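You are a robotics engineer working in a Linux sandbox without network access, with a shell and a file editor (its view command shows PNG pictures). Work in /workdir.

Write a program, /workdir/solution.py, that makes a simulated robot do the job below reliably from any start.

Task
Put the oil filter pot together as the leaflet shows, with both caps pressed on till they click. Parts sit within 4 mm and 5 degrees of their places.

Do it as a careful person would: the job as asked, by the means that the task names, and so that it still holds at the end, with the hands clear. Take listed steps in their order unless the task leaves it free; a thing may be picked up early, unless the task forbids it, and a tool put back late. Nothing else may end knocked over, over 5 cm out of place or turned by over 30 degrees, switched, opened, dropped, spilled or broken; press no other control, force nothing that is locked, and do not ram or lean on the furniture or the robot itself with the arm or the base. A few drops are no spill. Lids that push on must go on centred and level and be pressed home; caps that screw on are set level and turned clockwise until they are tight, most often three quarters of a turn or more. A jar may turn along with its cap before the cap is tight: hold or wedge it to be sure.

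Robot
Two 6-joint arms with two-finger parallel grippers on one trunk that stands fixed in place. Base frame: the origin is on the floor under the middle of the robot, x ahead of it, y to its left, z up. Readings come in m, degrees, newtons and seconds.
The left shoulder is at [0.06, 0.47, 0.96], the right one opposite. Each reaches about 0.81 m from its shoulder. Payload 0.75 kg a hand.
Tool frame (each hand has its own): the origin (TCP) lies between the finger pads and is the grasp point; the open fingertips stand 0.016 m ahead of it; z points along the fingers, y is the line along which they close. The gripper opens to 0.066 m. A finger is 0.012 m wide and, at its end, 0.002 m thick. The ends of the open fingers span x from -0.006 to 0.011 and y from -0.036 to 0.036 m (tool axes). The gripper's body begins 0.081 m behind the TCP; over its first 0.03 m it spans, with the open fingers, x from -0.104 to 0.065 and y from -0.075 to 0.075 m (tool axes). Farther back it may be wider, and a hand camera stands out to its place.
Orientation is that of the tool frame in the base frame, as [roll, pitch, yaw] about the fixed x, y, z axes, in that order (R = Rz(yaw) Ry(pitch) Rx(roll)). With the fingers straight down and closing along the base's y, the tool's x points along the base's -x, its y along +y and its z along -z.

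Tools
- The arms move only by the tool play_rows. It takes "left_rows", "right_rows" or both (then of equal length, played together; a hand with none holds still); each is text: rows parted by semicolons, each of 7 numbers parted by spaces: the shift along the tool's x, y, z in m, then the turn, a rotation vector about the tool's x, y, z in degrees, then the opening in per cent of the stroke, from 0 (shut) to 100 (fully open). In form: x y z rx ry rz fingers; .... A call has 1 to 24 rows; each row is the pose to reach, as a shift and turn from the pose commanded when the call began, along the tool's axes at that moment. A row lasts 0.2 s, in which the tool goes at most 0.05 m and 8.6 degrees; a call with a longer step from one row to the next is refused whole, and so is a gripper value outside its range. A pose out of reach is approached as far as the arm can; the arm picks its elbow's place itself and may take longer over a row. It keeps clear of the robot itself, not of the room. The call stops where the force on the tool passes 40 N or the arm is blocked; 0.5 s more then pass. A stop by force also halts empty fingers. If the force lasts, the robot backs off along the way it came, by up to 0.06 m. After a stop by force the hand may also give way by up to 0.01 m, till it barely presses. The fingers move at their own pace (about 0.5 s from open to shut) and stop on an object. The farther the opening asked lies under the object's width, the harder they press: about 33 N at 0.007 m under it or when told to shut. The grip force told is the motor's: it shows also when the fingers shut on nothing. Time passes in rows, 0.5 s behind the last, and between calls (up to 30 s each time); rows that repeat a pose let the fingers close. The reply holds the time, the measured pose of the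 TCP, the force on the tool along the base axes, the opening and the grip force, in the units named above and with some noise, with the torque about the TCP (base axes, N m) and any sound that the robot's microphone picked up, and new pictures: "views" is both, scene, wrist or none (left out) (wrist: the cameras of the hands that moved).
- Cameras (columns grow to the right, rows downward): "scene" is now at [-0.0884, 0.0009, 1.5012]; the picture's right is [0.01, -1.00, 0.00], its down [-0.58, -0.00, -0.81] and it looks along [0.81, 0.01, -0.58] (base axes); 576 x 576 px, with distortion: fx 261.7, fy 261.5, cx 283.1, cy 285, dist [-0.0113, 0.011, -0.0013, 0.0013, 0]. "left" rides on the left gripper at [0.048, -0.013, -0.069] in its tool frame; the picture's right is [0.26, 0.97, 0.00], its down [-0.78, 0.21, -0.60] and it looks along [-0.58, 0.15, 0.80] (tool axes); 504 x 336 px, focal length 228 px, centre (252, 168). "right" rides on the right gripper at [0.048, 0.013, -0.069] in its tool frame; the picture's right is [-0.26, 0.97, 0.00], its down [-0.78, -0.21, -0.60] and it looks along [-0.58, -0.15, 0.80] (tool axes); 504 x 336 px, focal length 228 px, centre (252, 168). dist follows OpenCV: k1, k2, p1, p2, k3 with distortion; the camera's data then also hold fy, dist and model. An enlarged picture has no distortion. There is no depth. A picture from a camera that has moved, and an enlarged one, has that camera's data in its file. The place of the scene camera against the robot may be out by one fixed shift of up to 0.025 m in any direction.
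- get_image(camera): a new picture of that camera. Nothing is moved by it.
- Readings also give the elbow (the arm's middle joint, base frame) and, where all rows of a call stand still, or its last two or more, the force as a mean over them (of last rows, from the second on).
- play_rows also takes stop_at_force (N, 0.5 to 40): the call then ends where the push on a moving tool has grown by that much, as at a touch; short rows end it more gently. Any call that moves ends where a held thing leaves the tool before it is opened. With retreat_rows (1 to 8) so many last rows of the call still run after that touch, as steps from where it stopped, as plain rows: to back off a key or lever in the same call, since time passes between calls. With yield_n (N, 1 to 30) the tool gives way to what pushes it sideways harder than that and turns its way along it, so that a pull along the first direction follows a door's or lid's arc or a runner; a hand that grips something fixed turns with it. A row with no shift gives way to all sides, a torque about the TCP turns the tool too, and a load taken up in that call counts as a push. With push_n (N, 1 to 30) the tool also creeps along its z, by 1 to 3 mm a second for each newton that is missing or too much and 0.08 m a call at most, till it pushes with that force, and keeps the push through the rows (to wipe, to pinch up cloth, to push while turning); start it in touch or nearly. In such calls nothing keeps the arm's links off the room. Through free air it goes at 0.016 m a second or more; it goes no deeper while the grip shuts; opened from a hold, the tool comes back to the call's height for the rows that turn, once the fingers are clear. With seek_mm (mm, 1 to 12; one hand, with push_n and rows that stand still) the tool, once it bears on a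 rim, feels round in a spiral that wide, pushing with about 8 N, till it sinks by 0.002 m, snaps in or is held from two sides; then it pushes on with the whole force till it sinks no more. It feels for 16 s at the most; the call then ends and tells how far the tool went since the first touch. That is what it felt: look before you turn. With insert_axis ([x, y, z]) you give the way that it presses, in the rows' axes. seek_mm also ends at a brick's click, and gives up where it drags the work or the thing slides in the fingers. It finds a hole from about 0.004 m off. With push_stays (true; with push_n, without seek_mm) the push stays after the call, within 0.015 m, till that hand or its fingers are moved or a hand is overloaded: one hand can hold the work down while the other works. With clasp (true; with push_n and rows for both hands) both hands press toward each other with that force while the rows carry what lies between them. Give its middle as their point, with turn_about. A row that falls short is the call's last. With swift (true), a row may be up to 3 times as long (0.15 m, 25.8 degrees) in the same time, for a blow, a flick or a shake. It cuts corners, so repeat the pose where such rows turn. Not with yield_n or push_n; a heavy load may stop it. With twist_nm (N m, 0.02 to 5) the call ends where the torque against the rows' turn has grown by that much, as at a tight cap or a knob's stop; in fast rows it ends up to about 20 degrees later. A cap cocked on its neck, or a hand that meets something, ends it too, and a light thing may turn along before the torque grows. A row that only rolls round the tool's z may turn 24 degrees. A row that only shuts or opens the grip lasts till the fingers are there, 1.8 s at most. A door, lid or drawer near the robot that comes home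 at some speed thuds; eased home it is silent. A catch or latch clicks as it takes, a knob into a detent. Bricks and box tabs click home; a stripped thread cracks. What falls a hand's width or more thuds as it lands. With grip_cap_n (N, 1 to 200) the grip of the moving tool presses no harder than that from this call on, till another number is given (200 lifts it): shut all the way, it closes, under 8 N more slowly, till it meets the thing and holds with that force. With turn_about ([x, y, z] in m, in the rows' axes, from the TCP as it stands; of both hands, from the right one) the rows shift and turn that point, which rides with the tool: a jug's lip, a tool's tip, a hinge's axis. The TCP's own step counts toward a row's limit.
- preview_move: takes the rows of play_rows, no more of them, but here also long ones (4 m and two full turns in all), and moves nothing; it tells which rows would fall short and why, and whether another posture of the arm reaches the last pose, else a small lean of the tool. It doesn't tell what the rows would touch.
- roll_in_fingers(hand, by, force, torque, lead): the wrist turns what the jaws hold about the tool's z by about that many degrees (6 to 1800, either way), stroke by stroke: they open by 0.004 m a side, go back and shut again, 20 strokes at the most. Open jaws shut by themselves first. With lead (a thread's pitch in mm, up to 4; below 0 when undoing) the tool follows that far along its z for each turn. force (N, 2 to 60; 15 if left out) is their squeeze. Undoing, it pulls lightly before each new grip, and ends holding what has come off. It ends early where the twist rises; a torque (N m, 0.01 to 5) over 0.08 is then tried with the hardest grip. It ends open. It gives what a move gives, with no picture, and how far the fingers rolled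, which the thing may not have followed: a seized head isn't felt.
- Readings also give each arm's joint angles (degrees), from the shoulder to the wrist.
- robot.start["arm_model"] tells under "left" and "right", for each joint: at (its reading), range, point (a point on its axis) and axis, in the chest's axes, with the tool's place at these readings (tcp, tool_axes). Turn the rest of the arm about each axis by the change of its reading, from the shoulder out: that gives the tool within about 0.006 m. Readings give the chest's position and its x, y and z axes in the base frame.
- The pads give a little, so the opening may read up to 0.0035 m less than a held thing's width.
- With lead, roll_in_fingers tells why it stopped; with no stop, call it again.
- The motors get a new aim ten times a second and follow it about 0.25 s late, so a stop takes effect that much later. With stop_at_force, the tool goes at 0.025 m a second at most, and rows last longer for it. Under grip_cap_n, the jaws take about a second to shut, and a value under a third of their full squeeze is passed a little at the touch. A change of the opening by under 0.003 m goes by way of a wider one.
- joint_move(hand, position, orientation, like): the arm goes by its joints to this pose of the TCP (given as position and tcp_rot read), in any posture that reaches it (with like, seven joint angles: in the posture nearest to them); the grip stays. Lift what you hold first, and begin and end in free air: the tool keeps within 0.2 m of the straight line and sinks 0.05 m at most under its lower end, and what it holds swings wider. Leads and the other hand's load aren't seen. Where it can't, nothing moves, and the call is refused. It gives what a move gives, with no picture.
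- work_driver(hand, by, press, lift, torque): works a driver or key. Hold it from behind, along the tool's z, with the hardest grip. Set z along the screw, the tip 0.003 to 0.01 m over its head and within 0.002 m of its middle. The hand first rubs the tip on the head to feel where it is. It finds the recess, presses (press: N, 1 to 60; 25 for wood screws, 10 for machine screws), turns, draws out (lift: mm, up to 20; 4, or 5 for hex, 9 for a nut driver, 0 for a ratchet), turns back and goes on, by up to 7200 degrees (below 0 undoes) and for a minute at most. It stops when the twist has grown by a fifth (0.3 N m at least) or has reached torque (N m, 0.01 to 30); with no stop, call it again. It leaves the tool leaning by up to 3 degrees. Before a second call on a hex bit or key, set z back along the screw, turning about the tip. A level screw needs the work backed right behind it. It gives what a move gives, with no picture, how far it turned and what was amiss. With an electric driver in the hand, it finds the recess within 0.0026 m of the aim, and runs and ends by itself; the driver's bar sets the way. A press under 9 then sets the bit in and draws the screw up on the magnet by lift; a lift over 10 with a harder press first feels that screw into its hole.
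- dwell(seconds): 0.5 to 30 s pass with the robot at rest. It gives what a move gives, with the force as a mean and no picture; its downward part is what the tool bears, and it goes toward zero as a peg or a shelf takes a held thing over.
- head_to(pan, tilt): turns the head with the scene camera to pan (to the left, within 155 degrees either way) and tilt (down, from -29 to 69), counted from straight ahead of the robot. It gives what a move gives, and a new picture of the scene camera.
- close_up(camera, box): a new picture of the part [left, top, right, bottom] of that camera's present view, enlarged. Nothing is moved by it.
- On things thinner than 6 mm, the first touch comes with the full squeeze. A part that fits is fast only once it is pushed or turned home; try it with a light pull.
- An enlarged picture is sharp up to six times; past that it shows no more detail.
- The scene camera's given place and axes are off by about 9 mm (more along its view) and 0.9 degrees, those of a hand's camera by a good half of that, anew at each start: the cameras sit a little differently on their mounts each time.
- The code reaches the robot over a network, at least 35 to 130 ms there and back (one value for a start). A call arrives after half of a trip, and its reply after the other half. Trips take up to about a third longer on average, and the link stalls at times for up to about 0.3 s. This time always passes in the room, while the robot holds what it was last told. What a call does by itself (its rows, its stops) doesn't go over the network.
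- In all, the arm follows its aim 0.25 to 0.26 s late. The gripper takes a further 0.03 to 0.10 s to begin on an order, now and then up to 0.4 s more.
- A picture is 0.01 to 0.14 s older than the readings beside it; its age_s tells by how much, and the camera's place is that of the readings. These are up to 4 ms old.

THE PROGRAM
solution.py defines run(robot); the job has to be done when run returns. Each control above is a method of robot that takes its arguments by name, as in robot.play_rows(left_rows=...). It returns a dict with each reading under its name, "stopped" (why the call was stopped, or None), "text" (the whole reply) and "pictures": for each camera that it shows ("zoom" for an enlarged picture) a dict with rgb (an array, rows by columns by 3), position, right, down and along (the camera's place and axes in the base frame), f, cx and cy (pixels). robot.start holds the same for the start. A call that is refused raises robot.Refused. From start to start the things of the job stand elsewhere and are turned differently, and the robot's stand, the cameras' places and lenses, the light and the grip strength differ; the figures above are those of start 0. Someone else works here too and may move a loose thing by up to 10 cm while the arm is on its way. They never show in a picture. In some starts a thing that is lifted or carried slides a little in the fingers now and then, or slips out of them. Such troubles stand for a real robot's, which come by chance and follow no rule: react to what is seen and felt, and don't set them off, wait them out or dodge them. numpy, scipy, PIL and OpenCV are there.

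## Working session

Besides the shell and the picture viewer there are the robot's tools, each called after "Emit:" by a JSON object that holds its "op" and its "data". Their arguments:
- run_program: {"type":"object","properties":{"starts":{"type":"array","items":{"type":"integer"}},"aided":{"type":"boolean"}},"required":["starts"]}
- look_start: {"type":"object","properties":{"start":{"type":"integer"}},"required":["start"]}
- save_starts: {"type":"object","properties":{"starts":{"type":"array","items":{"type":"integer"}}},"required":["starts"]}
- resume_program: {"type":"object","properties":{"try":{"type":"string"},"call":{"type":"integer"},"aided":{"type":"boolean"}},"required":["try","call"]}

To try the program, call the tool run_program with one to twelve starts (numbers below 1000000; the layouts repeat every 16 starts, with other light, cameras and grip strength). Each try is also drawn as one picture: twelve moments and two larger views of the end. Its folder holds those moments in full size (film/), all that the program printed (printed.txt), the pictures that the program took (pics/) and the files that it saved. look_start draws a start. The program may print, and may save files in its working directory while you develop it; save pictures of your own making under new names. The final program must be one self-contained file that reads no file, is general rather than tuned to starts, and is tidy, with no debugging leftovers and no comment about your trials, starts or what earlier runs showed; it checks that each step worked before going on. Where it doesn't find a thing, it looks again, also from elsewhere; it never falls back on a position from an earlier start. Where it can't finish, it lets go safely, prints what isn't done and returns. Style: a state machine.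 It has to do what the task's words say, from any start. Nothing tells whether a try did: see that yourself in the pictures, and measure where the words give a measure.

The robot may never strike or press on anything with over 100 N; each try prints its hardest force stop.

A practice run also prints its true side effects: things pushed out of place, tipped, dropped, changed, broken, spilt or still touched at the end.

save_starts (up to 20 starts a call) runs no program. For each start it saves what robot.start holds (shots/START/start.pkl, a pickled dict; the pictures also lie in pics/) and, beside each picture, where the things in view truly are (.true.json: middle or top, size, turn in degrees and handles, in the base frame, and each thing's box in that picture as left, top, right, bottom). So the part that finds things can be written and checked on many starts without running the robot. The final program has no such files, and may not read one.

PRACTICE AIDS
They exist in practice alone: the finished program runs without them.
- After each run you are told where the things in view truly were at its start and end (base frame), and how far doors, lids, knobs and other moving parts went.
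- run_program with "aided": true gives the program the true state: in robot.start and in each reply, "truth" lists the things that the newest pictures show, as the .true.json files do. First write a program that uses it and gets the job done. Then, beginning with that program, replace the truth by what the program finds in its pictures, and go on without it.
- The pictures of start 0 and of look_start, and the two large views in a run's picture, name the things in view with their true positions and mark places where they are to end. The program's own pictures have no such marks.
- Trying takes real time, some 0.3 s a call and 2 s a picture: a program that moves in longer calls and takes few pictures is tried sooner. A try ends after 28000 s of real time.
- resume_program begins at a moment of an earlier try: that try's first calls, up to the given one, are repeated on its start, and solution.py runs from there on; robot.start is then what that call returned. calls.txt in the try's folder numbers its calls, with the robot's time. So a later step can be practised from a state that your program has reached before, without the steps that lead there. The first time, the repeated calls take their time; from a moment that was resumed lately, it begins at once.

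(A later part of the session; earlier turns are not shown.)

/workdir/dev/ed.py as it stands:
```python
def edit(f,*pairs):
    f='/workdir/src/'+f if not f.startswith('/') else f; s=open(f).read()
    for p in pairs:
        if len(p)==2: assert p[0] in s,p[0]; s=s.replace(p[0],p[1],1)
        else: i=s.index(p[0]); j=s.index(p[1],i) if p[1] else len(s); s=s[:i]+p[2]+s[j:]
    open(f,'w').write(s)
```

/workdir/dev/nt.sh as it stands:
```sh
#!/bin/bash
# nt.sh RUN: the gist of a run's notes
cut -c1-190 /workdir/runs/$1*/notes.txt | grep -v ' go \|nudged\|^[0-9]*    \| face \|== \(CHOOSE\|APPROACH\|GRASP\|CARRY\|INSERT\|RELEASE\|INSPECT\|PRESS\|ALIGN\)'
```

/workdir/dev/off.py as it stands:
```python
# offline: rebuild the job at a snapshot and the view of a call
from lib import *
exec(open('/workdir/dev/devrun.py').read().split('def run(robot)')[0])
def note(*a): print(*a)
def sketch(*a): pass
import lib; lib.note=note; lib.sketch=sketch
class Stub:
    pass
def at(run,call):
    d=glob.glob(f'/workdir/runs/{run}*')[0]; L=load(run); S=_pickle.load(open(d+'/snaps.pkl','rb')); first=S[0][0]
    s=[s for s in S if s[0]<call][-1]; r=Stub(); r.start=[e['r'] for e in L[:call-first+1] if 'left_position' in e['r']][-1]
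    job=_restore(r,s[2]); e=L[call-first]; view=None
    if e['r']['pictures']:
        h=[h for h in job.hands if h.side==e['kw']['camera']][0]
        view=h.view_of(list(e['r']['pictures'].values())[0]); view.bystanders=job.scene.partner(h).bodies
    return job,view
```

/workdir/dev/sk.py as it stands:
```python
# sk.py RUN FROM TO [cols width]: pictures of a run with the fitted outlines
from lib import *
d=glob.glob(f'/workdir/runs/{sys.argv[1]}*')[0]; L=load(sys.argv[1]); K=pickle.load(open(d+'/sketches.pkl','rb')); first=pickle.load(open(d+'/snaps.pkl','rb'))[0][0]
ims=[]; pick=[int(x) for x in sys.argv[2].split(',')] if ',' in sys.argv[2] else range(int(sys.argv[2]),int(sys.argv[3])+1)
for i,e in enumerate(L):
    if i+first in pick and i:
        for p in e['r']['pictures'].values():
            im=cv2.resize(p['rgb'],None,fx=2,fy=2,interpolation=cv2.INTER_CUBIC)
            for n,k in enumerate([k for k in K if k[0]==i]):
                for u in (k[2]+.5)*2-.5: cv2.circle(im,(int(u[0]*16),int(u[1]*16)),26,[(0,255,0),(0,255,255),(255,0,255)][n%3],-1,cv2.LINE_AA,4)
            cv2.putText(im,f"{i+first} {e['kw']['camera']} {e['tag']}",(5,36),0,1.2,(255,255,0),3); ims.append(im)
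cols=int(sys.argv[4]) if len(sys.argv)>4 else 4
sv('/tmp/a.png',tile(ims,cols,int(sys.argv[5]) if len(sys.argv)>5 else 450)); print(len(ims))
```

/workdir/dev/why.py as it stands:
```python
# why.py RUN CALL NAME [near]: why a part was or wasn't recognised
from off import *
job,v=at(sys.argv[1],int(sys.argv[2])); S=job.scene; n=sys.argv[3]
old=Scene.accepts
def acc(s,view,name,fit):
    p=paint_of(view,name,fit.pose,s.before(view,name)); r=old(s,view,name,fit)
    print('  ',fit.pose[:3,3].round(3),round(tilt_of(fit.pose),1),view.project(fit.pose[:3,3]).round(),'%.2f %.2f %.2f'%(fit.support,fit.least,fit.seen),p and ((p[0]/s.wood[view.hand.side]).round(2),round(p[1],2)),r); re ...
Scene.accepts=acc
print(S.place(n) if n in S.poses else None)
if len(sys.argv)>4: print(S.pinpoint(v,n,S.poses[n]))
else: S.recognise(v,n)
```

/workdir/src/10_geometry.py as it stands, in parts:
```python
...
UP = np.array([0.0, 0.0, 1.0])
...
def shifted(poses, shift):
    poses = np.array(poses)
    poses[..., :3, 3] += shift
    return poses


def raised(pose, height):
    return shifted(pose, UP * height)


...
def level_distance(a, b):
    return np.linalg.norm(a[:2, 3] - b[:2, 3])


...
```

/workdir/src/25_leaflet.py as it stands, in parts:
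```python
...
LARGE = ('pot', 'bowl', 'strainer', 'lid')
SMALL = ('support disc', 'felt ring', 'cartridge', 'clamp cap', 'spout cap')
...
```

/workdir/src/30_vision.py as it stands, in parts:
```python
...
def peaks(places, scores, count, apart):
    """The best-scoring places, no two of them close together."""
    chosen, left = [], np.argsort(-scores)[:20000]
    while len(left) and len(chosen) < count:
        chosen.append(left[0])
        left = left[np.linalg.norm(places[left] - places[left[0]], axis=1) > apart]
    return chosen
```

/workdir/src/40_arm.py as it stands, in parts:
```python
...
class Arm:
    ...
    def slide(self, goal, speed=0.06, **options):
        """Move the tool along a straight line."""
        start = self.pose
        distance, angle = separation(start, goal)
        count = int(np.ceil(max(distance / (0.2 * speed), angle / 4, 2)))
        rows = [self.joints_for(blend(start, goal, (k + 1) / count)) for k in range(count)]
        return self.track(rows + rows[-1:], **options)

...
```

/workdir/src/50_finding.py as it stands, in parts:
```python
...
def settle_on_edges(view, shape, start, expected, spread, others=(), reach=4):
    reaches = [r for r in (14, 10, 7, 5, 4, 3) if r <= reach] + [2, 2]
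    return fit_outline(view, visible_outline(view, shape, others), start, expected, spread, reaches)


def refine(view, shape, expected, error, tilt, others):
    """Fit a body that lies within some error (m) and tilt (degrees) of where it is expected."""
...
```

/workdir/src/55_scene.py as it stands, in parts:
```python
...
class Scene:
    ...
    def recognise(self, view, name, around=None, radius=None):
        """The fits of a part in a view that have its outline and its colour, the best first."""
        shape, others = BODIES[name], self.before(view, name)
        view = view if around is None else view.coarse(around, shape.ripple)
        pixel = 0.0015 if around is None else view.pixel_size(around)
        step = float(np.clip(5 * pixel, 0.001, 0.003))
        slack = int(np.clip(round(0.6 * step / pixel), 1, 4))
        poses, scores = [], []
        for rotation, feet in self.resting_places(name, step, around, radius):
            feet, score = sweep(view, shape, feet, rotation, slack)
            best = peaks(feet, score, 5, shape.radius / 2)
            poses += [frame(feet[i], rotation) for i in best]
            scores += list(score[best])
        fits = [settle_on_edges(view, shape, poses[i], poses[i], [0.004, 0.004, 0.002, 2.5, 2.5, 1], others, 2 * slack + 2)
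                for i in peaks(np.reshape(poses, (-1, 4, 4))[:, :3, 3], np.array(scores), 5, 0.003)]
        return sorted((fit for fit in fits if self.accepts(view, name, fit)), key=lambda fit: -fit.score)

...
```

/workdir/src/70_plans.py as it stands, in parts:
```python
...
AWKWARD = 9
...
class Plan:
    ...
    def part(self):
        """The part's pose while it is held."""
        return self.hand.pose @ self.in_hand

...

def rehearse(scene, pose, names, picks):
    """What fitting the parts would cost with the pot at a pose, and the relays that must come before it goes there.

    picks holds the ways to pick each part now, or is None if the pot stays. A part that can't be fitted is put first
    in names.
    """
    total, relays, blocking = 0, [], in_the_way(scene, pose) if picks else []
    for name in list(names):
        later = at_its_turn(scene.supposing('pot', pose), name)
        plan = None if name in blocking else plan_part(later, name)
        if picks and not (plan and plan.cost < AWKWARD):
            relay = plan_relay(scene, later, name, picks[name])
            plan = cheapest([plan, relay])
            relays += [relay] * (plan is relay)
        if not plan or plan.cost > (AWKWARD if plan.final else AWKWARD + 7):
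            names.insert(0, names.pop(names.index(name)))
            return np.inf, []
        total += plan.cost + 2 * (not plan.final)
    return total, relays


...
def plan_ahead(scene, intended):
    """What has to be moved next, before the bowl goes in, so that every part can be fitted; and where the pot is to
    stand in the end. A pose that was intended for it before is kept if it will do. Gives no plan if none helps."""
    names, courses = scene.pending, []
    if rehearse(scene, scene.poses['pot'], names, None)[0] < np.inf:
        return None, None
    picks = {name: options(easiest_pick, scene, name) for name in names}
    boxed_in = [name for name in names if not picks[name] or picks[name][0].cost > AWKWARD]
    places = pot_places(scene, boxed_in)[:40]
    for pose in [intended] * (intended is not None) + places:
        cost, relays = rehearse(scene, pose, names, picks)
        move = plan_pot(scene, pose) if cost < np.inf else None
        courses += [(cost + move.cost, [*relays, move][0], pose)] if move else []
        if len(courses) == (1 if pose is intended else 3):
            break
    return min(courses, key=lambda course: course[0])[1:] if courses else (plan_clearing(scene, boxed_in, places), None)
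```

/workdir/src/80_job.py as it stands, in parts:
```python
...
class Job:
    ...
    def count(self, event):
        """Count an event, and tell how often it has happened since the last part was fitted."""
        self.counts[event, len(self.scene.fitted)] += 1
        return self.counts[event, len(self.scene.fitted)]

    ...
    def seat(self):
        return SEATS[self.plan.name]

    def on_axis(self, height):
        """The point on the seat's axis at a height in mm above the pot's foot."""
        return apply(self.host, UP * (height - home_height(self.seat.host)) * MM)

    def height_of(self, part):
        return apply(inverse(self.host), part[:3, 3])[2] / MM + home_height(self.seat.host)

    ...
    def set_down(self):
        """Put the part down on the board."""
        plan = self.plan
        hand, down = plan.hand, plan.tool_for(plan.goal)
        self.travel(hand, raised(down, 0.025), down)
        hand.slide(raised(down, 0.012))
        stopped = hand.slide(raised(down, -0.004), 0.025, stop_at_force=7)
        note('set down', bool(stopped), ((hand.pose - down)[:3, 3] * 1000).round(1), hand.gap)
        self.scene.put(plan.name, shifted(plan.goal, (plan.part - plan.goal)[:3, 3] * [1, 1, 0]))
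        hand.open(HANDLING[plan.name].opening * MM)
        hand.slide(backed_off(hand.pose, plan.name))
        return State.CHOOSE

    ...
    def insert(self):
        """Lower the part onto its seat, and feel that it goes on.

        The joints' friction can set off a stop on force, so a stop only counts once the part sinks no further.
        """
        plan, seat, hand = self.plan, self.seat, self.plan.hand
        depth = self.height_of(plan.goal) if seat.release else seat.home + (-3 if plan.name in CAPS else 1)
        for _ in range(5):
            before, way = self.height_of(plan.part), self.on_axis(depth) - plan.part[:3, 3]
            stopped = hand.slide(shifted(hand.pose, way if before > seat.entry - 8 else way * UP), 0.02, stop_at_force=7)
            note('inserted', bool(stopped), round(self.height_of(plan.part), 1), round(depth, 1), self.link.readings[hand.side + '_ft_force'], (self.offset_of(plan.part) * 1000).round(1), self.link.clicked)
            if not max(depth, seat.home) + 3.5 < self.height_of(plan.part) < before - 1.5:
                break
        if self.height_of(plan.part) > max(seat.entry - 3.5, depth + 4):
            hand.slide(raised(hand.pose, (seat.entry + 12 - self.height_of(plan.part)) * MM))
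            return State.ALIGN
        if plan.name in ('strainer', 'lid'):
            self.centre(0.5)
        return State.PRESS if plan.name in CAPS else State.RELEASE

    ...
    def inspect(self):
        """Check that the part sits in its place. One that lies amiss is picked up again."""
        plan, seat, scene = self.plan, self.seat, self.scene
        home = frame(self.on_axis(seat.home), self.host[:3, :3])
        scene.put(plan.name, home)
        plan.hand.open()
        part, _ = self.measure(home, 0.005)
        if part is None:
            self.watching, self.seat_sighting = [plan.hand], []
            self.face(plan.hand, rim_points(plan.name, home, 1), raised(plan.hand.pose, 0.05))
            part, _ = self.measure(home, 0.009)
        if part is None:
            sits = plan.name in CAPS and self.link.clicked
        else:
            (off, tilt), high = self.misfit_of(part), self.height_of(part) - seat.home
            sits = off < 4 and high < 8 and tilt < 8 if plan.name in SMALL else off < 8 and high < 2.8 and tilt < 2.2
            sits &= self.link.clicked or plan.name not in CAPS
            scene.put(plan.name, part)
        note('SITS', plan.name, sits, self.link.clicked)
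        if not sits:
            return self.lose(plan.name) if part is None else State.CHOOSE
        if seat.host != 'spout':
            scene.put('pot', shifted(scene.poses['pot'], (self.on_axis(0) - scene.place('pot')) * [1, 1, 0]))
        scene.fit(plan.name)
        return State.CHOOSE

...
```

View /tmp/a.png

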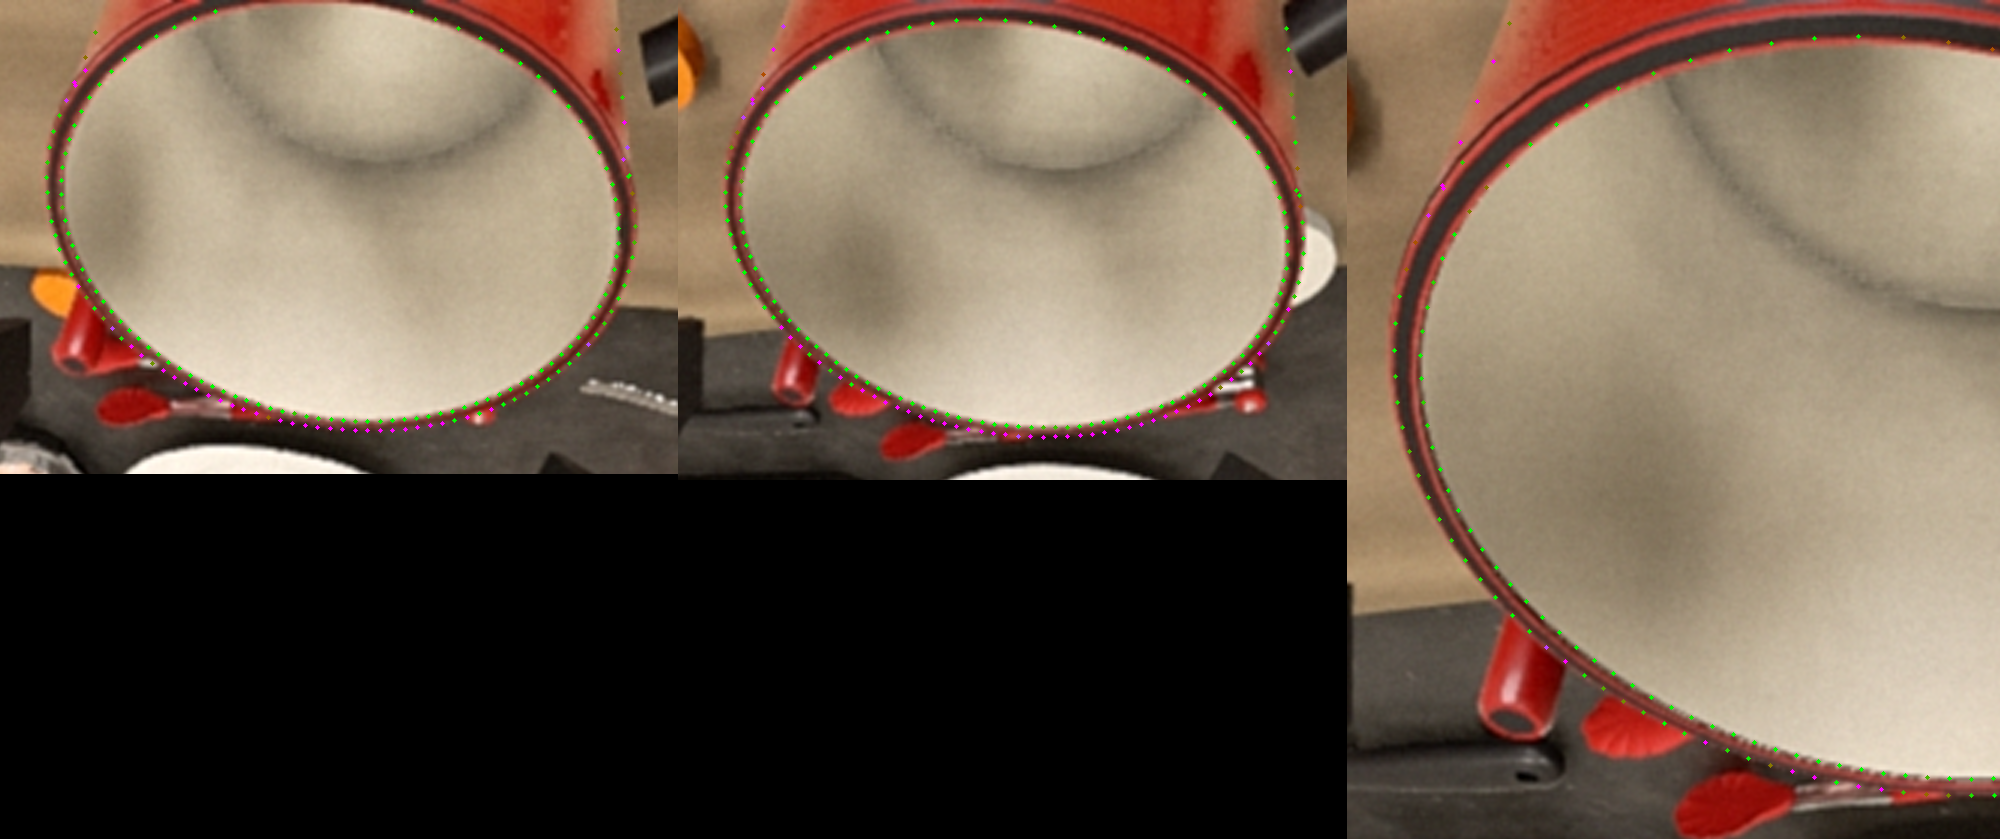

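```bash
cd /workdir/dev && grep -n "inserted" ../runs/023*/notes.txt | cut -c1-150 | head -40; grep -h "measured\|SITS" ../runs/02[123]*/notes.txt | grep -B1 SITS | grep -v '^--' | paste - - | cut -c1-150
```

```text
148:158 inserted False 57.9 56.5 [6.0, -1.8, 0.9] [-0.1 -0.9  0. ] False
179:178 inserted False 57.1 56.5 [6.6, -3.4, 1.0] [-1.3 -0.7 -0. ] False
210:199 inserted True 79.8 56.5 [-2.3, 1.4, -3.8] [-0.8 -1.6  0. ] False
211:200 inserted False 57.0 56.5 [4.5, -1.4, 2.5] [-1.2 -1.4  0. ] False
242:221 inserted False 57.2 56.5 [6.8, -2.3, 0.3] [-1.  -0.4 -0. ] False
273:242 inserted False 57.5 56.5 [6.2, -1.3, 0.6] [-0.9 -1.   0. ] False
304:262 inserted False 55.4 56.5 [6.6, -1.4, 1.9] [-1.2 -0.9  0. ] False
335:283 inserted False 58.2 56.5 [7.4, -2.3, -0.5] [-0.7 -0.8  0. ] False
366:304 inserted True 78.1 56.5 [-5.0, 1.8, -4.7] [-0.9 -0.8  0. ] False
367:305 inserted True 54.9 56.5 [-2.5, 1.8, -1.8] [-0.5 -1.3  0. ] False
398:325 inserted True 79.9 56.5 [-0.2, 0.0, 0.5] [-1.4 -0.2 -0. ] False
399:326 inserted True 80.5 56.5 [-1.0, 1.2, 0.2] [-1.7 -0.1 -0. ] False
434:350 inserted False 57.9 56.5 [6.1, -2.7, 0.7] [-0.8 -1.   0. ] False
465:371 inserted False 57.9 56.5 [6.3, -1.8, 0.6] [-0.9 -1.6  0. ] False
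491:391 inserted False 89.1 89.4 [6.6, -3.2, 1.2] [0.4 0.5 0. ] False
515:409 inserted False 101.2 101.7 [1.5, 0.5, 1.9] [-0.7 -1.   0. ] False
543:433 inserted True 105.7 94.3 [6.6, -2.2, 2.4] [-1.1 -1.1  0. ] False
544:434 inserted False 90.9 94.3 [7.8, -2.7, 1.6] [ 0.6 -1.   0. ] False
568:453 inserted False 99.7 94 [5.6, -3.0, 5.1] [-0.  -0.6  0. ] False
615:492 inserted False 115.6 115 [5.4, -1.0, 1.7] [-0.2 -0.4 -0. ] False
677:544 inserted False 126.0 124.4 [3.6, -0.1, 0.5] [1.3 1.3 0. ] False
738:589 inserted True 113.0 99 [3.8, -4.9, 1.6] [-0.1  1.1 -0. ] False
739:590 inserted False 106.4 99 [3.5, -3.3, 6.4] [-0.1  0.7 -0. ] False
740:591 inserted False 106.1 99 [4.1, -4.9, 8.9] [-0.2  0.5 -0. ] False
64 measured [0, 0, 1] [-0.7 -0.3  0. ] 55.3 0.1	64 SITS bowl True False
83 measured [0, 1] [-0.4 -0.2  0. ] 59.7 0.8	83 SITS support disc True False
103 measured [0, 1] [ 0.1 -0.7  0. ] 68.3 0.7	103 SITS felt ring True False
154 measured [0, 1] [ 1.7 -0.9 -0. ] 79.7 2.6	154 SITS cartridge True False
184 measured [0, 1] [ 0.6 -0.5  0. ] 98.6 0.3	184 SITS clamp cap True True
206 measured [0, 0, 1] [-0.   0.2  0. ] 113.9 0.2	206 SITS strainer True False
266 measured [0, 0, 1] [-0.6 -1.5  0. ] 124.2 0.4	266 SITS lid True False
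324 measured [0, 0, 1] [-0.   0.1  0. ] 104.3 0.8	324 SITS spout cap True True
87 measured [0, 0, 1] [ 0.2  0.5 -0. ] 58.2 0.7	87 SITS bowl True False
104 measured [0, 1] [-0.9  0.5 -0. ] 60.1 2.5	104 SITS support disc True False
126 measured [0, 1] [ 0.4 -0.3  0. ] 68.2 1.1	126 SITS felt ring True False
153 measured [0, 1, 0, 1] [ 1.1  1.4 -0. ] 79.4 2.0	153 SITS cartridge True False
173 measured [0, 1] [ 0.1 -0.5  0. ] 98.1 0.3	173 SITS clamp cap True True
196 measured [0, 0, 1] [-0.2 -1.5 -0. ] 114.4 0.3	196 SITS strainer True False
219 measured [0, 0, 1] [ 0.3 -1.3 -0. ] 123.4 0.0	219 SITS lid True False
256 measured [0, 0, 1] [-0.8 -0.1  0. ] 104.6 0.9	256 SITS spout cap True True
163 measured [0, 0, 1] [ 0.8  0.9 -0. ] 58.5 0.4	163 SITS bowl False False
183 measured [0, 0, 1] [ 0.2  1.6 -0. ] 58.7 0.4	183 SITS bowl False False
205 measured [0, 0, 1] [1.4 0.  0. ] 58.8 0.4	205 SITS bowl False False
226 measured [0, 0, 1] [-0.4  1.7 -0. ] 58.6 0.3	226 SITS bowl False False
247 measured [0, 0, 1] [ 0.3  1.5 -0. ] 58.6 0.4	247 SITS bowl False False
267 measured [0, 0, 1] [ 0.9  1.2 -0. ] 58.7 0.3	267 SITS bowl False False
288 measured [0, 0, 1] [ 0.8  1.5 -0. ] 58.7 0.3	288 SITS bowl False False
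310 measured [0, 0, 1] [1.4 0.4 0. ] 58.6 0.4	310 SITS bowl False False
331 measured [0, 0, 1] [-0.6  0.7 -0. ] 58.7 0.3	331 SITS bowl False False
355 measured [0, 0, 1] [ 0.2  1.2 -0. ] 58.4 0.3	355 SITS bowl False False
376 measured [0, 0, 1] [ 1.3 -0.5  0. ] 58.2 0.3	376 SITS bowl True False
395 measured [0, 1] [ 0.8  0.7 -0. ] 59.7 1.2	395 SITS support disc True False
413 measured [0, 1] [-0.4 -0.4 -0. ] 68.8 0.4	413 SITS felt ring True False
438 measured [0, 1] [ 0.2  0.8 -0. ] 78.1 1.2	438 SITS cartridge True False
460 measured [0, 1] [ 0.7 -0.7 -0. ] 99.2 0.1	460 SITS clamp cap True True
497 measured [0, 0, 1] [0.4 0.  0. ] 114.3 0.2	497 SITS strainer True False
553 measured [0, 0, 1] [ 0.2 -0.6 -0. ] 122.2 0.3	553 SITS lid True False
598 measured [0, 0, 1] [ 0.2  0.5 -0. ] 105.1 0.9	598 SITS spout cap True True
```

```bash
cd /workdir/dev && export OMP_NUM_THREADS=1 OPENBLAS_NUM_THREADS=1; cat ed.py; cat > /tmp/e1.py <<'E'
import sys; sys.path.insert(0,'/workdir/dev')
from ed import edit
edit('80_job.py',
("""        for _ in range(5):
            before, way = self.height_of(plan.part), self.on_axis(depth) - plan.part[:3, 3]
            stopped = hand.slide(shifted(hand.pose, way if before > seat.entry - 8 else way * UP), 0.02, stop_at_force=7)
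            note('inserted', bool(stopped), """, """        for force in (7, 7, 9, 11, 13):
            before, way = self.height_of(plan.part), self.on_axis(depth) - plan.part[:3, 3]
            entered = before < seat.entry - 8
            hand.slide(shifted(hand.pose, way * UP if entered else way), 0.02, stop_at_force=force if entered else 7)
            note('inserted', bool(self.link.readings['stopped']), """),
("            if not max(depth, seat.home) + 3.5 < self.height_of(plan.part) < before - 1.5:",
 "            if not max(depth, seat.home) + 3.5 < self.height_of(plan.part) < max(before - 1.5, seat.entry - 12):"),
("""        The joints' friction can set off a stop on force, so a stop only counts once the part sinks no further.""",
 """        The joints' friction can set off a stop on force, so a stop only counts where the part sinks no further at its entry."""),
("""            sits = off < 4 and high < 8 and tilt < 8 if plan.name in SMALL else off < 8 and high < 2.8 and tilt < 2.2
""", """            cocked = 8 if plan.name in SMALL else min(0.4 * (seat.entry - seat.home), 6)
            leniency = 1 + 0.15 * (self.count('inspected') - 1)
            sits = off < (4 if plan.name in SMALL else 8) and max(high, 1.25 * tilt) < cocked * leniency
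"""),
("""        stopped = hand.slide(raised(down, -0.004), 0.025, stop_at_force=7)
        note('set down', bool(stopped),""", """        hand.slide(raised(down, -0.004), 0.025, stop_at_force=7)
        note('set down', bool(self.link.readings['stopped']),"""),
)
edit('70_plans.py',
("def rehearse(scene, pose, names, picks):", "def rehearse(scene, pose, names, picks, limit=AWKWARD):"),
("(AWKWARD if plan.final else AWKWARD + 7)", "(limit if plan.final else limit + 7)"),
("""    names, courses = scene.pending, []
    if rehearse(scene, scene.poses['pot'], names, None)[0] < np.inf:
        return None, None
""", """    names, courses, pot = scene.pending, [], scene.poses['pot']
    arrived = intended is not None and level_distance(pot, intended) < 0.02
    if rehearse(scene, pot, names, None, AWKWARD + 5 * arrived)[0] < np.inf:
        return None, intended
"""),
("[intended] * (intended is not None) + places", "[intended] * (intended is not None and not arrived) + places"),
)
edit('55_scene.py',
("""        fits = [settle_on_edges(view, shape, poses[i], poses[i], [0.004, 0.004, 0.002, 2.5, 2.5, 1], others, 2 * slack + 2)
                for i in peaks(np.reshape(poses, (-1, 4, 4))[:, :3, 3], np.array(scores), 5, 0.003)]
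""", """        poses = [poses[i] for i in peaks(np.reshape(poses, (-1, 4, 4))[:, :3, 3], np.array(scores), 5, 0.003)]
        fits = [refine(view, shape, pose, 0.007, 2, others) if name in LARGE else
                settle_on_edges(view, shape, pose, pose, [0.004, 0.004, 0.002, 2.5, 2.5, 1], others, 2 * slack + 2)
                for pose in poses]
"""),
)
E
python3 /tmp/e1.py; ./mk.sh; for c in 82 83 85 102 139; do python3 why.py 023 $c pot | head -3; done
```

```text
def edit(f,*pairs):
    f='/workdir/src/'+f if not f.startswith('/') else f; s=open(f).read()
    for p in pairs:
        if len(p)==2: assert p[0] in s,p[0]; s=s.replace(p[0],p[1],1)
        else: i=s.index(p[0]); j=s.index(p[1],i) if p[1] else len(s); s=s[:i]+p[2]+s[j:]
    open(f,'w').write(s)
[0.50632762 0.29723578 0.926     ]
   [0.507 0.295 0.93 ] 0.8 [271.  -7.] 0.70 0.59 0.81 None True
   [0.711 0.247 0.917] 2.3 [241. 113.] 0.23 0.11 1.00 (array([0.63, 0.39, 0.43]), 0.28) False
[0.50632762 0.29723578 0.926     ]
   [0.507 0.295 0.93 ] 0.8 [271.  -7.] 0.69 0.60 0.81 None True
   [0.705 0.248 0.917] 6.2 [241. 111.] 0.30 0.15 1.00 (array([1.24, 1.3 , 1.55]), 0.15) False
[0.50632762 0.29723578 0.926     ]
   [0.497 0.291 0.927] 1.0 [446.  -1.] 0.63 0.55 0.48 (array([0.79, 0.18, 0.09]), 0.12) True
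   [0.72  0.006 0.909] 0.4 [224. 104.] 0.34 0.24 1.00 (array([0.39, 0.42, 0.48]), 0.1) False
[0.50877443 0.2985991  0.926     ]
   [0.511 0.298 0.93 ] 0.8 [274.  -1.] 0.72 0.65 0.86 None True
   [0.668 0.086 0.926] 9.5 [143.  94.] 0.31 0.15 0.57 (array([0.33, 0.36, 0.4 ]), 0.14) False
[0.50689171 0.30315289 0.926     ]
   [0.51  0.304 0.93 ] 0.7 [272.  -3.] 0.70 0.60 0.85 None True
   [0.698 0.151 0.912] 1.7 [216. 116.] 0.25 0.11 1.00 (array([0.46, 0.41, 0.48]), 0.5) False
```

Emit:
{"op": "run_program", "data": {"starts": [4]}}

```text
start 4: the program ran to its end; ended at 441 s after 265 calls; force stops 0; side effects: none; picture: runs/024_start4/film.png
truly, at the start (base frame, m): oil filter pot middle [0.47, 0.072, 0.988], turned -89.0 degrees; filter bowl middle [0.433, 0.485, 0.962], turned 95.0 degrees; support disc middle [0.569, 0.251, 0.926], turned -92.0 degrees; felt filter ring middle [0.522, 0.348, 0.931], turned -152.0 degrees; charcoal cartridge middle [0.458, 0.257, 0.935], turned 89.0 degrees; mesh strainer middle [0.405, -0.144, 0.941], turned -96.0 degrees; oil pot lid middle [0.464, -0.316, 0.951], turned -89.0 degrees; spout cap middle [0.361, 0.073, 0.935], turned -88.0 degrees; oil pot leaflet middle [0.469, -0.652, 1.047], turned -92.0 degrees; oil pot board middle [0.455, 0.074, 0.92], turned -89.0 degrees; sheet of paper towel middle [0.655, -0.51, 0.914], its own corners [[0.58, -0.37, 0.914], [0.58, -0.65, 0.914], [0.73, -0.65, 0.914], [0.73, -0.37, 0.915]], 100% lying open; tongs middle [0.65, 0.195, 0.929], turned -86.0 degrees
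truly, at the end (base frame, m): oil filter pot middle [0.47, 0.071, 0.988], turned -89.0 degrees; filter bowl middle [0.469, 0.072, 1.018], turned 37.0 degrees; mesh strainer middle [0.469, 0.072, 1.055], turned -45.0 degrees; oil pot lid middle [0.469, 0.072, 1.075], turned -36.0 degrees; spout cap middle [0.468, 0.177, 1.038], turned -175.0 degrees
truly, parts that move: utensil drawer slides from 0 (shut) to 380 (open) mm: 0 at the start, 0 to 0 on the way, 0 at the end; middle drawer slides from 0 (shut) to 380 (open) mm: 0 at the start, 0 to 0 on the way, 0 at the end
Done: all parts are in place, and both caps have clicked.
```

```bash
cd /workdir; dev/nt.sh 024 | cut -c1-150 | head -90
```

```text
0 == CALIBRATE 0s cpu 1
6 == SURVEY 14s cpu 1
25 spout 92 0.76 -0.05
25 votes support disc 3 1.15
25 votes felt ring 5 1.19
25 votes cartridge 3 1.12
25 votes clamp cap 9 1.57
25 votes spout cap 8 1.44
25 {'strainer': [405.0, -143.0, 926.0], 'pot': [471.0, 73.0, 926.0], 'lid': [462.0, -315.0, 926.0], 'bowl': [433.0, 485.0, 926.0], 'support disc': [56
25 PLAN bowl left True 4.9 lean 30 [471.  73. 982.]
27 closely left bowl [ 0.6  1.1 -0.1 -0.3 -0.1]
32 down False [ 0.2 -0.  -0.6] 0.0111 True
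36 measured [0, 0, 1] [ 17.3 -19.6   0.1] 146.5 1.9
40 measured [0, 0, 1] [-0.9  0.2 -0. ] 134.7 0.3
41 inserted False 55.2 56.5 [5.5, -3.6, 2.7] [-0.9 -0.1  0. ] False
46 measured [0, 0, 1] [-0.9  0.   0. ] 57.1 0.6
46 SITS bowl True False
46 PLAN support disc left True 5.1 lean 25 [ 470.   74. 1024.]
48 closely left support disc [ 1.2  0.5 -2.7  1.4  0.7]
53 down False [ 0.3  1.2 -3.2] 0.0514 True
57 measured [0, 1] [ 1.5  1.6 -0. ] 142.6 1.6
60 measured [0, 1] [-0.2  1.1 -0. ] 114.3 0.3
61 inserted False 97.1 97.1 [7.3, -5.9, 1.4] [ 0.6 -0.5  0. ] False
65 measured [0, 1] [ 0.8 -0.4  0. ] 59.8 0.2
65 SITS support disc True False
65 PLAN felt ring left True 4.8 lean 25 [ 471.   74. 1024.]
67 closely left felt ring [ 0.6  2.5 -2.7 -0.2 -0.3]
72 down False [0.1 1.1 2.1] 0.0529 True
75 measured [0, 1] [-0.6  0.3  0. ] 140.6 0.8
78 measured [0, 1] [-0.2  0.3 -0. ] 112.6 0.5
79 inserted False 97.5 97.0 [6.9, -4.4, 2.1] [-0.3 -0.1 -0. ] False
83 measured [0, 1] [ 0.  -0.2  0. ] 69.0 0.4
83 SITS felt ring True False
83 PLAN cartridge left True 4.8 lean 25 [ 471.   74. 1022.]
85 closely left cartridge [-0.9  3.4  2.7  0.7 -0.8]
91 down False [1.1 0.5 0. ] 0.0522 True
94 measured [0, 1] [-2.2  0.1  0. ] 135.7 3.6
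97 measured [1] [-0.9  0.7 -0. ] 113.5 0.4
100 measured [1, 0, 1] [ 0.6 -0.8  0. ] 110.6 3.3
104 measured [0, 1, 0, 1] [ 0.5  1.2 -0. ] 115.2 0.2
105 inserted False 94.7 95.2 [6.5, -5.6, 2.2] [ 1.1 -0.8 -0. ] False
110 measured [1, 0, 1] [ 0.9 -1.5  0. ] 77.8 0.2
110 SITS cartridge True False
110 PLAN clamp cap right False 6.1 lean 20 [396. -39. 926.]
113 closely right clamp cap [-2.7 -0.7  3.1 -0.9  2.7]
118 down False [ 0.4 -0.1 -0.5] 0.0329 True
119 == SET_DOWN 320s cpu 44
122 set down True [1.2 0.1 2.7] 0.0329
124 PLAN clamp cap left True 3.9 lean 30 [ 470.   74. 1023.]
128 closely left clamp cap [ 2.6  1.4  0.5  0.1 -0.3]
135 down False [-1.4  0.2 -2.3] 0.0326 True
139 measured [0, 1] [-0.9 -4.2  0. ] 145.3 0.7
142 measured [0, 1] [ 0.2 -0.7  0. ] 113.7 0.6
143 inserted False 105.5 94 [2.1, -0.4, 6.5] [-1.  -0.5  0. ] False
144 inserted False 99.5 94 [3.3, 0.5, 8.9] [-1.  -0.9  0. ] False
145 push 9 99.2 [3.0, 0.5, 9.4] [-1.  -0.7  0. ] False
146 HEARD snap
146 push 12 98.6 [1.6, 1.0, 12.9] [-0.7 -0.9  0. ] True
147 eased 98.5 [-1.5, 3.0, 7.9] True
151 measured [0, 1] [ 0.2 -1.   0. ] 98.6 0.9
151 SITS clamp cap True True
151 PLAN strainer left True 5.0 lean 40 [ 469.   74. 1040.]
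153 closely left strainer False
155 closely left strainer False
155 == SEARCH 450s cpu 47
155 search strainer left 0.78 0.81 [ 0.46 -0.13  0.96]
157 closely left strainer [ 0.2 -0.1 -0.   0.2 -0.3]
157 PLAN strainer right True 6.2 lean 50 [ 469.   74. 1040.]
161 closely right strainer [-4.  -0.1 -0.1  0.5  0.2]
165 down False [0.2 0.4 0.8] 0.0126 True
170 measured [0, 0, 1] [17.1 22.5 -0.1] 152.4 0.6
175 measured [0, 0, 1] [ 0.9 -0.  -0. ] 127.0 0.6
176 inserted False 116.9 115 [6.5, 8.2, 1.8] [-1.4 -0.1  0. ] False
182 measured [0, 0, 1] [ 0.1 -0.  -0. ] 113.8 0.4
182 SITS strainer True False
182 PLAN lid right True 6.7 lean 55 [ 467.   72. 1049.]
184 closely right lid [ 0.7  0.6 -0.3  0.7  2.4]
189 down False [ 0.5  0.1 -0.1] 0.0289 True
193 measured [0, 1] [21.1 23.5 -0.1] 150.5 1.6
203 measured [0, 0, 1] [ 0.1 -0.4  0. ] 134.5 0.2
204 inserted False 123.1 124.4 [6.5, 9.6, 1.9] [-0.6 -0.9  0. ] False
210 measured [0, 0, 1] [-0.1 -0.7  0. ] 122.9 0.4
210 SITS lid True False
210 PLAN spout cap left True 2.6 lean 25 [ 464.  178. 1028.]
214 closely left spout cap [-1.7 -1.6  2.9 -1.8  1. ]
218 down False [1.2 1.7 2.2] 0.0218 True
225 measured [0, 0, 1] [ 1.9 -0.3 -0. ] 147.4 0.4
232 measured [0, 0, 1] [ 1.3  1.2 -0. ] 123.5 0.8
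240 measured [0, 0, 1] [-2.1 -1.8  0.1] 124.0 3.4
247 measured [0, 0, 1] [ 1.9  1.2 -0.1] 123.0 4.0
```

View /workdir/runs/024_start4/film.png

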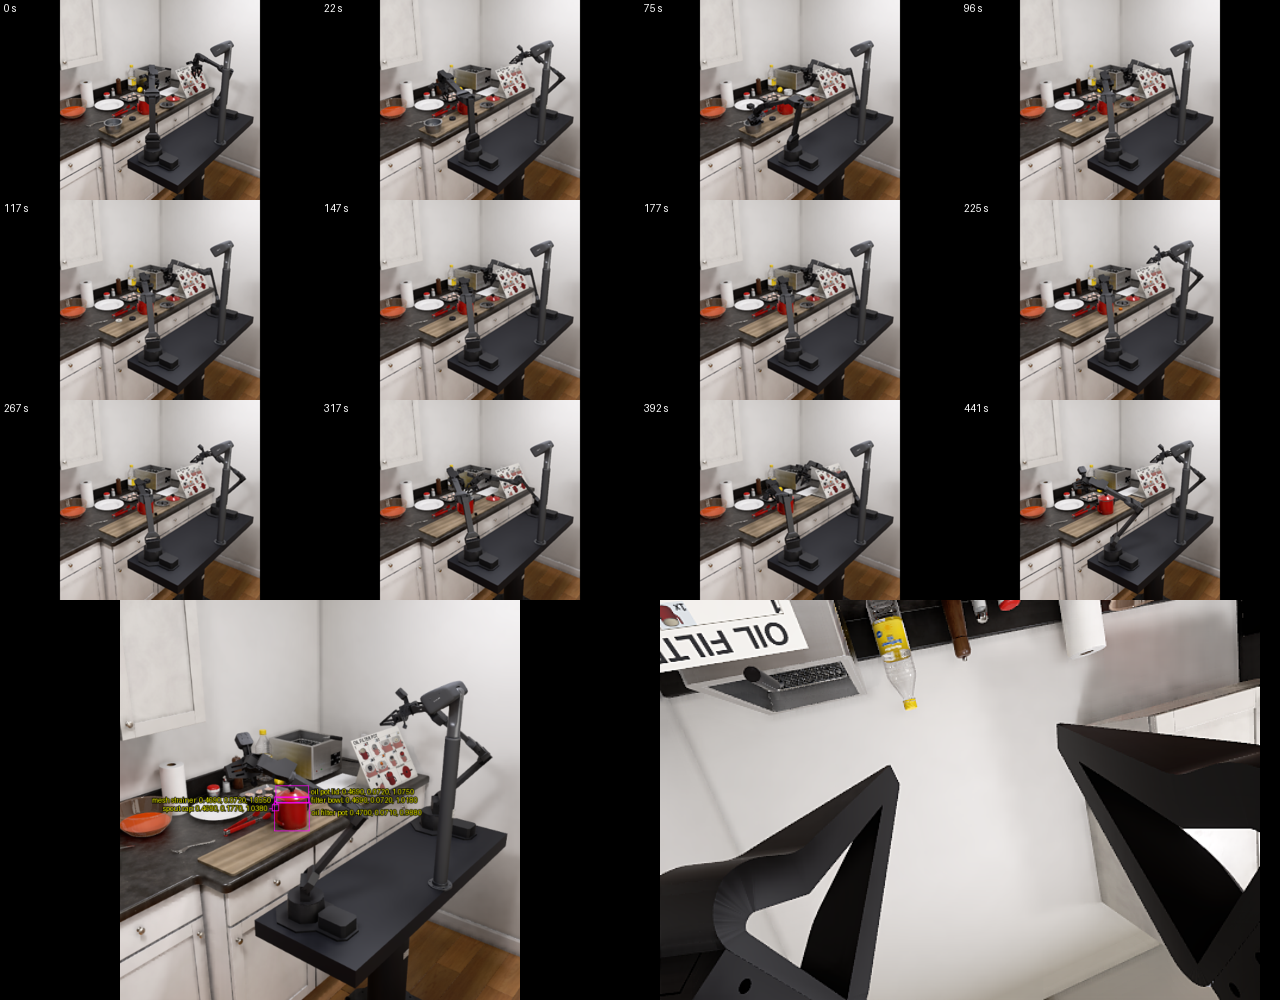

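```bash
cd /workdir/dev && export OMP_NUM_THREADS=1 OPENBLAS_NUM_THREADS=1; awk '$1>=94 && $1<=100 || $1>=219' ../runs/024*/notes.txt | cut -c1-130 | grep -v "== \| go "; python3 why.py 024 153 strainer near; python3 why.py 024 155 strainer near; python3 sk.py 024 96,153,155,231,232,239,240,246,247 0 3 504
```

```text
94    left cartridge sup 0.60 0.52 seen 0.79 [ 1.3  0.6  0.9 -0.7 -3.5]
94    left bowl sup 0.80 0.63 seen 0.42 [ 0.1  0.   1.7 -0.2  0. ]
94 measured [0, 1] [-2.2  0.1  0. ] 135.7 3.6
97    left cartridge sup 0.65 0.10 seen 0.74 [16.5 -4.5 10.7 17.3 10.1]
97    left bowl sup 0.75 0.60 seen 0.54 [-0.1  0.2 -0.3  0.1 -0. ]
97 measured [1] [-0.9  0.7 -0. ] 113.5 0.4
97 face right 0.41 0.75
99    left cartridge sup 0.59 0.16 seen 0.78 [ 3.9 -8.4  8.2 26.4 14.4]
99    left bowl sup 0.77 0.65 seen 0.54 [ 0.3 -0.1  0.1  0.  -0.1]
100    right cartridge sup 0.73 0.68 seen 0.81 [-1.1 -0.3 -2.  -0.   2.7]
100    right bowl sup 0.84 0.81 seen 0.63 [ 0.5 -1.5 -0.3 -0.  -0.3]
100 measured [1, 0, 1] [ 0.6 -0.8  0. ] 110.6 3.3
222 face right 0.38 0.83
224    left spout cap sup 0.85 0.67 seen 0.68 [ 0.5 -1.  -1.6 -0.7 -0. ]
224    left spout sup 0.00 0.00 seen 0.00 [0. 0. 0. 0. 0.]
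225    right spout cap sup 0.89 0.79 seen 0.65 [ 1.5 -1.7 -1.3  0.7 -1. ]
225    right spout sup 0.73 0.66 seen 0.67 [ 3.6 -5.3  2.5 -1.3 -0.1]
225 measured [0, 0, 1] [ 1.9 -0.3 -0. ] 147.4 0.4
228 nudged [ 0.7  0.4 -0. ] 123.1
229 nudged [ 0.6  0.6 -0. ] 123.4
230 nudged [ 0.4  0.4 -0. ] 123.5
231    left spout cap sup 0.86 0.73 seen 0.68 [-0.2 -0.2 -0.1 -0.4  0.3]
231    left spout sup 0.00 0.00 seen 0.00 [0. 0. 0. 0. 0.]
232    right spout cap sup 0.82 0.71 seen 0.67 [ 0.1 -2.   0.8  1.1 -0.1]
232    right spout sup 0.92 0.81 seen 0.15 [ 0.4 -2.3  2.1  0.1 -0.1]
232 measured [0, 0, 1] [ 1.3  1.2 -0. ] 123.5 0.8
233 nudged [-0.6  0.4 -0. ] 123.4
234 nudged [ 0.6 -0.2  0. ] 123.7
235 nudged [ 0.4 -0.6  0. ] 123.8
236 nudged [ 0.4 -0.6  0. ] 124.1
237 nudged [-1.   1.3 -0. ] 124.9
238 nudged [-0.3  1.2 -0. ] 124.3
239    left spout cap sup 0.87 0.78 seen 0.76 [-1.7  1.3 -1.5  2.5  5.2]
239    left spout sup 0.00 0.00 seen 0.00 [0. 0. 0. 0. 0.]
240    right spout cap sup 0.84 0.70 seen 0.66 [ 0.5 -1.5  0.9  1.4 -0.2]
240    right spout sup 0.79 0.71 seen 0.34 [-0.6 -3.8  3.6  0.7 -0.3]
240 measured [0, 0, 1] [-2.1 -1.8  0.1] 124.0 3.4
243 nudged [ 1.3 -0.8 -0. ] 122.3
244 nudged [-0.6  0.1  0. ] 123.1
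245 nudged [ 0.4 -0.3 -0. ] 123.1
246    left spout cap sup 0.85 0.74 seen 0.68 [ 1.2 -1.2  0.9 -3.3 -3.1]
246    left spout sup 0.00 0.00 seen 0.00 [0. 0. 0. 0. 0.]
247    right spout cap sup 0.84 0.77 seen 0.68 [ 1.7 -2.9  2.1 -1.5 -3.8]
247    right spout sup 0.00 0.00 seen 0.00 [ 9.1  0.6  0.6 -0.7 -2.5]
247 measured [0, 0, 1] [ 1.9  1.2 -0.1] 123.0 4.0
250    left spout cap sup 0.87 0.74 seen 0.69 [ 0.1 -0.1  0.4 -0.2 -0.2]
250    left spout sup 0.00 0.00 seen 0.00 [0. 0. 0. 0. 0.]
251    right spout cap sup 0.84 0.74 seen 0.66 [ 0.5 -1.9  1.4  1.5 -0.6]
251    right spout sup 0.88 0.78 seen 0.42 [ 2.8  0.5  1.4  0.6 -1.1]
251 measured [0, 0, 1] [-0.5  0.5 -0. ] 124.7 0.2
252 inserted True 115.6 99 [-3.5, 1.1, -2.0] [ 0.2 -0.3  0. ] False
253 inserted True 112.6 99 [-2.1, 1.9, -1.1] [-0.6 -0.8  0. ] False
254 inserted True 104.9 99 [-3.4, 1.7, -2.0] [-0.2 -1.6  0. ] False
255 push 9 104.5 [-1.1, 2.9, 9.9] [-1.7 -1.4  0.1] False
256 HEARD snap
256 push 12 103.6 [-2.1, 1.7, 13.2] [-1.9 -1.3  0.1] True
257 eased 103.7 [-0.3, 2.1, 9.6] True
261    left spout cap sup 0.79 0.69 seen 1.00 [ 1.1  1.8 -0.2  0.8 -1.1]
261    left spout sup 0.00 0.00 seen 0.00 [0. 0. 0. 0. 0.]
262    right spout cap sup 0.72 0.65 seen 0.67 [2.8 3.2 1.  1.4 0.2]
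262    right spout sup 0.00 0.00 seen 0.00 [1.7 1.4 1.2 0.  0. ]
262 measured [0, 0, 1] [-1.5 -3.   0.1] 102.9 0.8
262 SITS spout cap True True
265 END None
[ 0.40456784 -0.14250799  0.926     ]
   [ 0.41  -0.158  0.932] 1.1 [258.  68.] 0.16 0.09 0.92 (array([0.58, 0.63, 0.71]), 0.38) False
   [ 0.385 -0.132  0.928] 2.2 [257.  10.] 0.11 0.05 0.61 (array([0.61, 0.67, 0.79]), 0.46) False
None
[ 0.40456784 -0.14250799  0.926     ]
   [ 0.416 -0.159  0.926] 0.8 [250. 210.] 0.13 0.10 1.00 (array([0.84, 0.88, 0.89]), 0.22) False
   [ 0.388 -0.138  0.924] 0.8 [238. 164.] 0.08 0.01 1.00 (array([0.56, 0.61, 0.71]), 0.29) False
None
8
```

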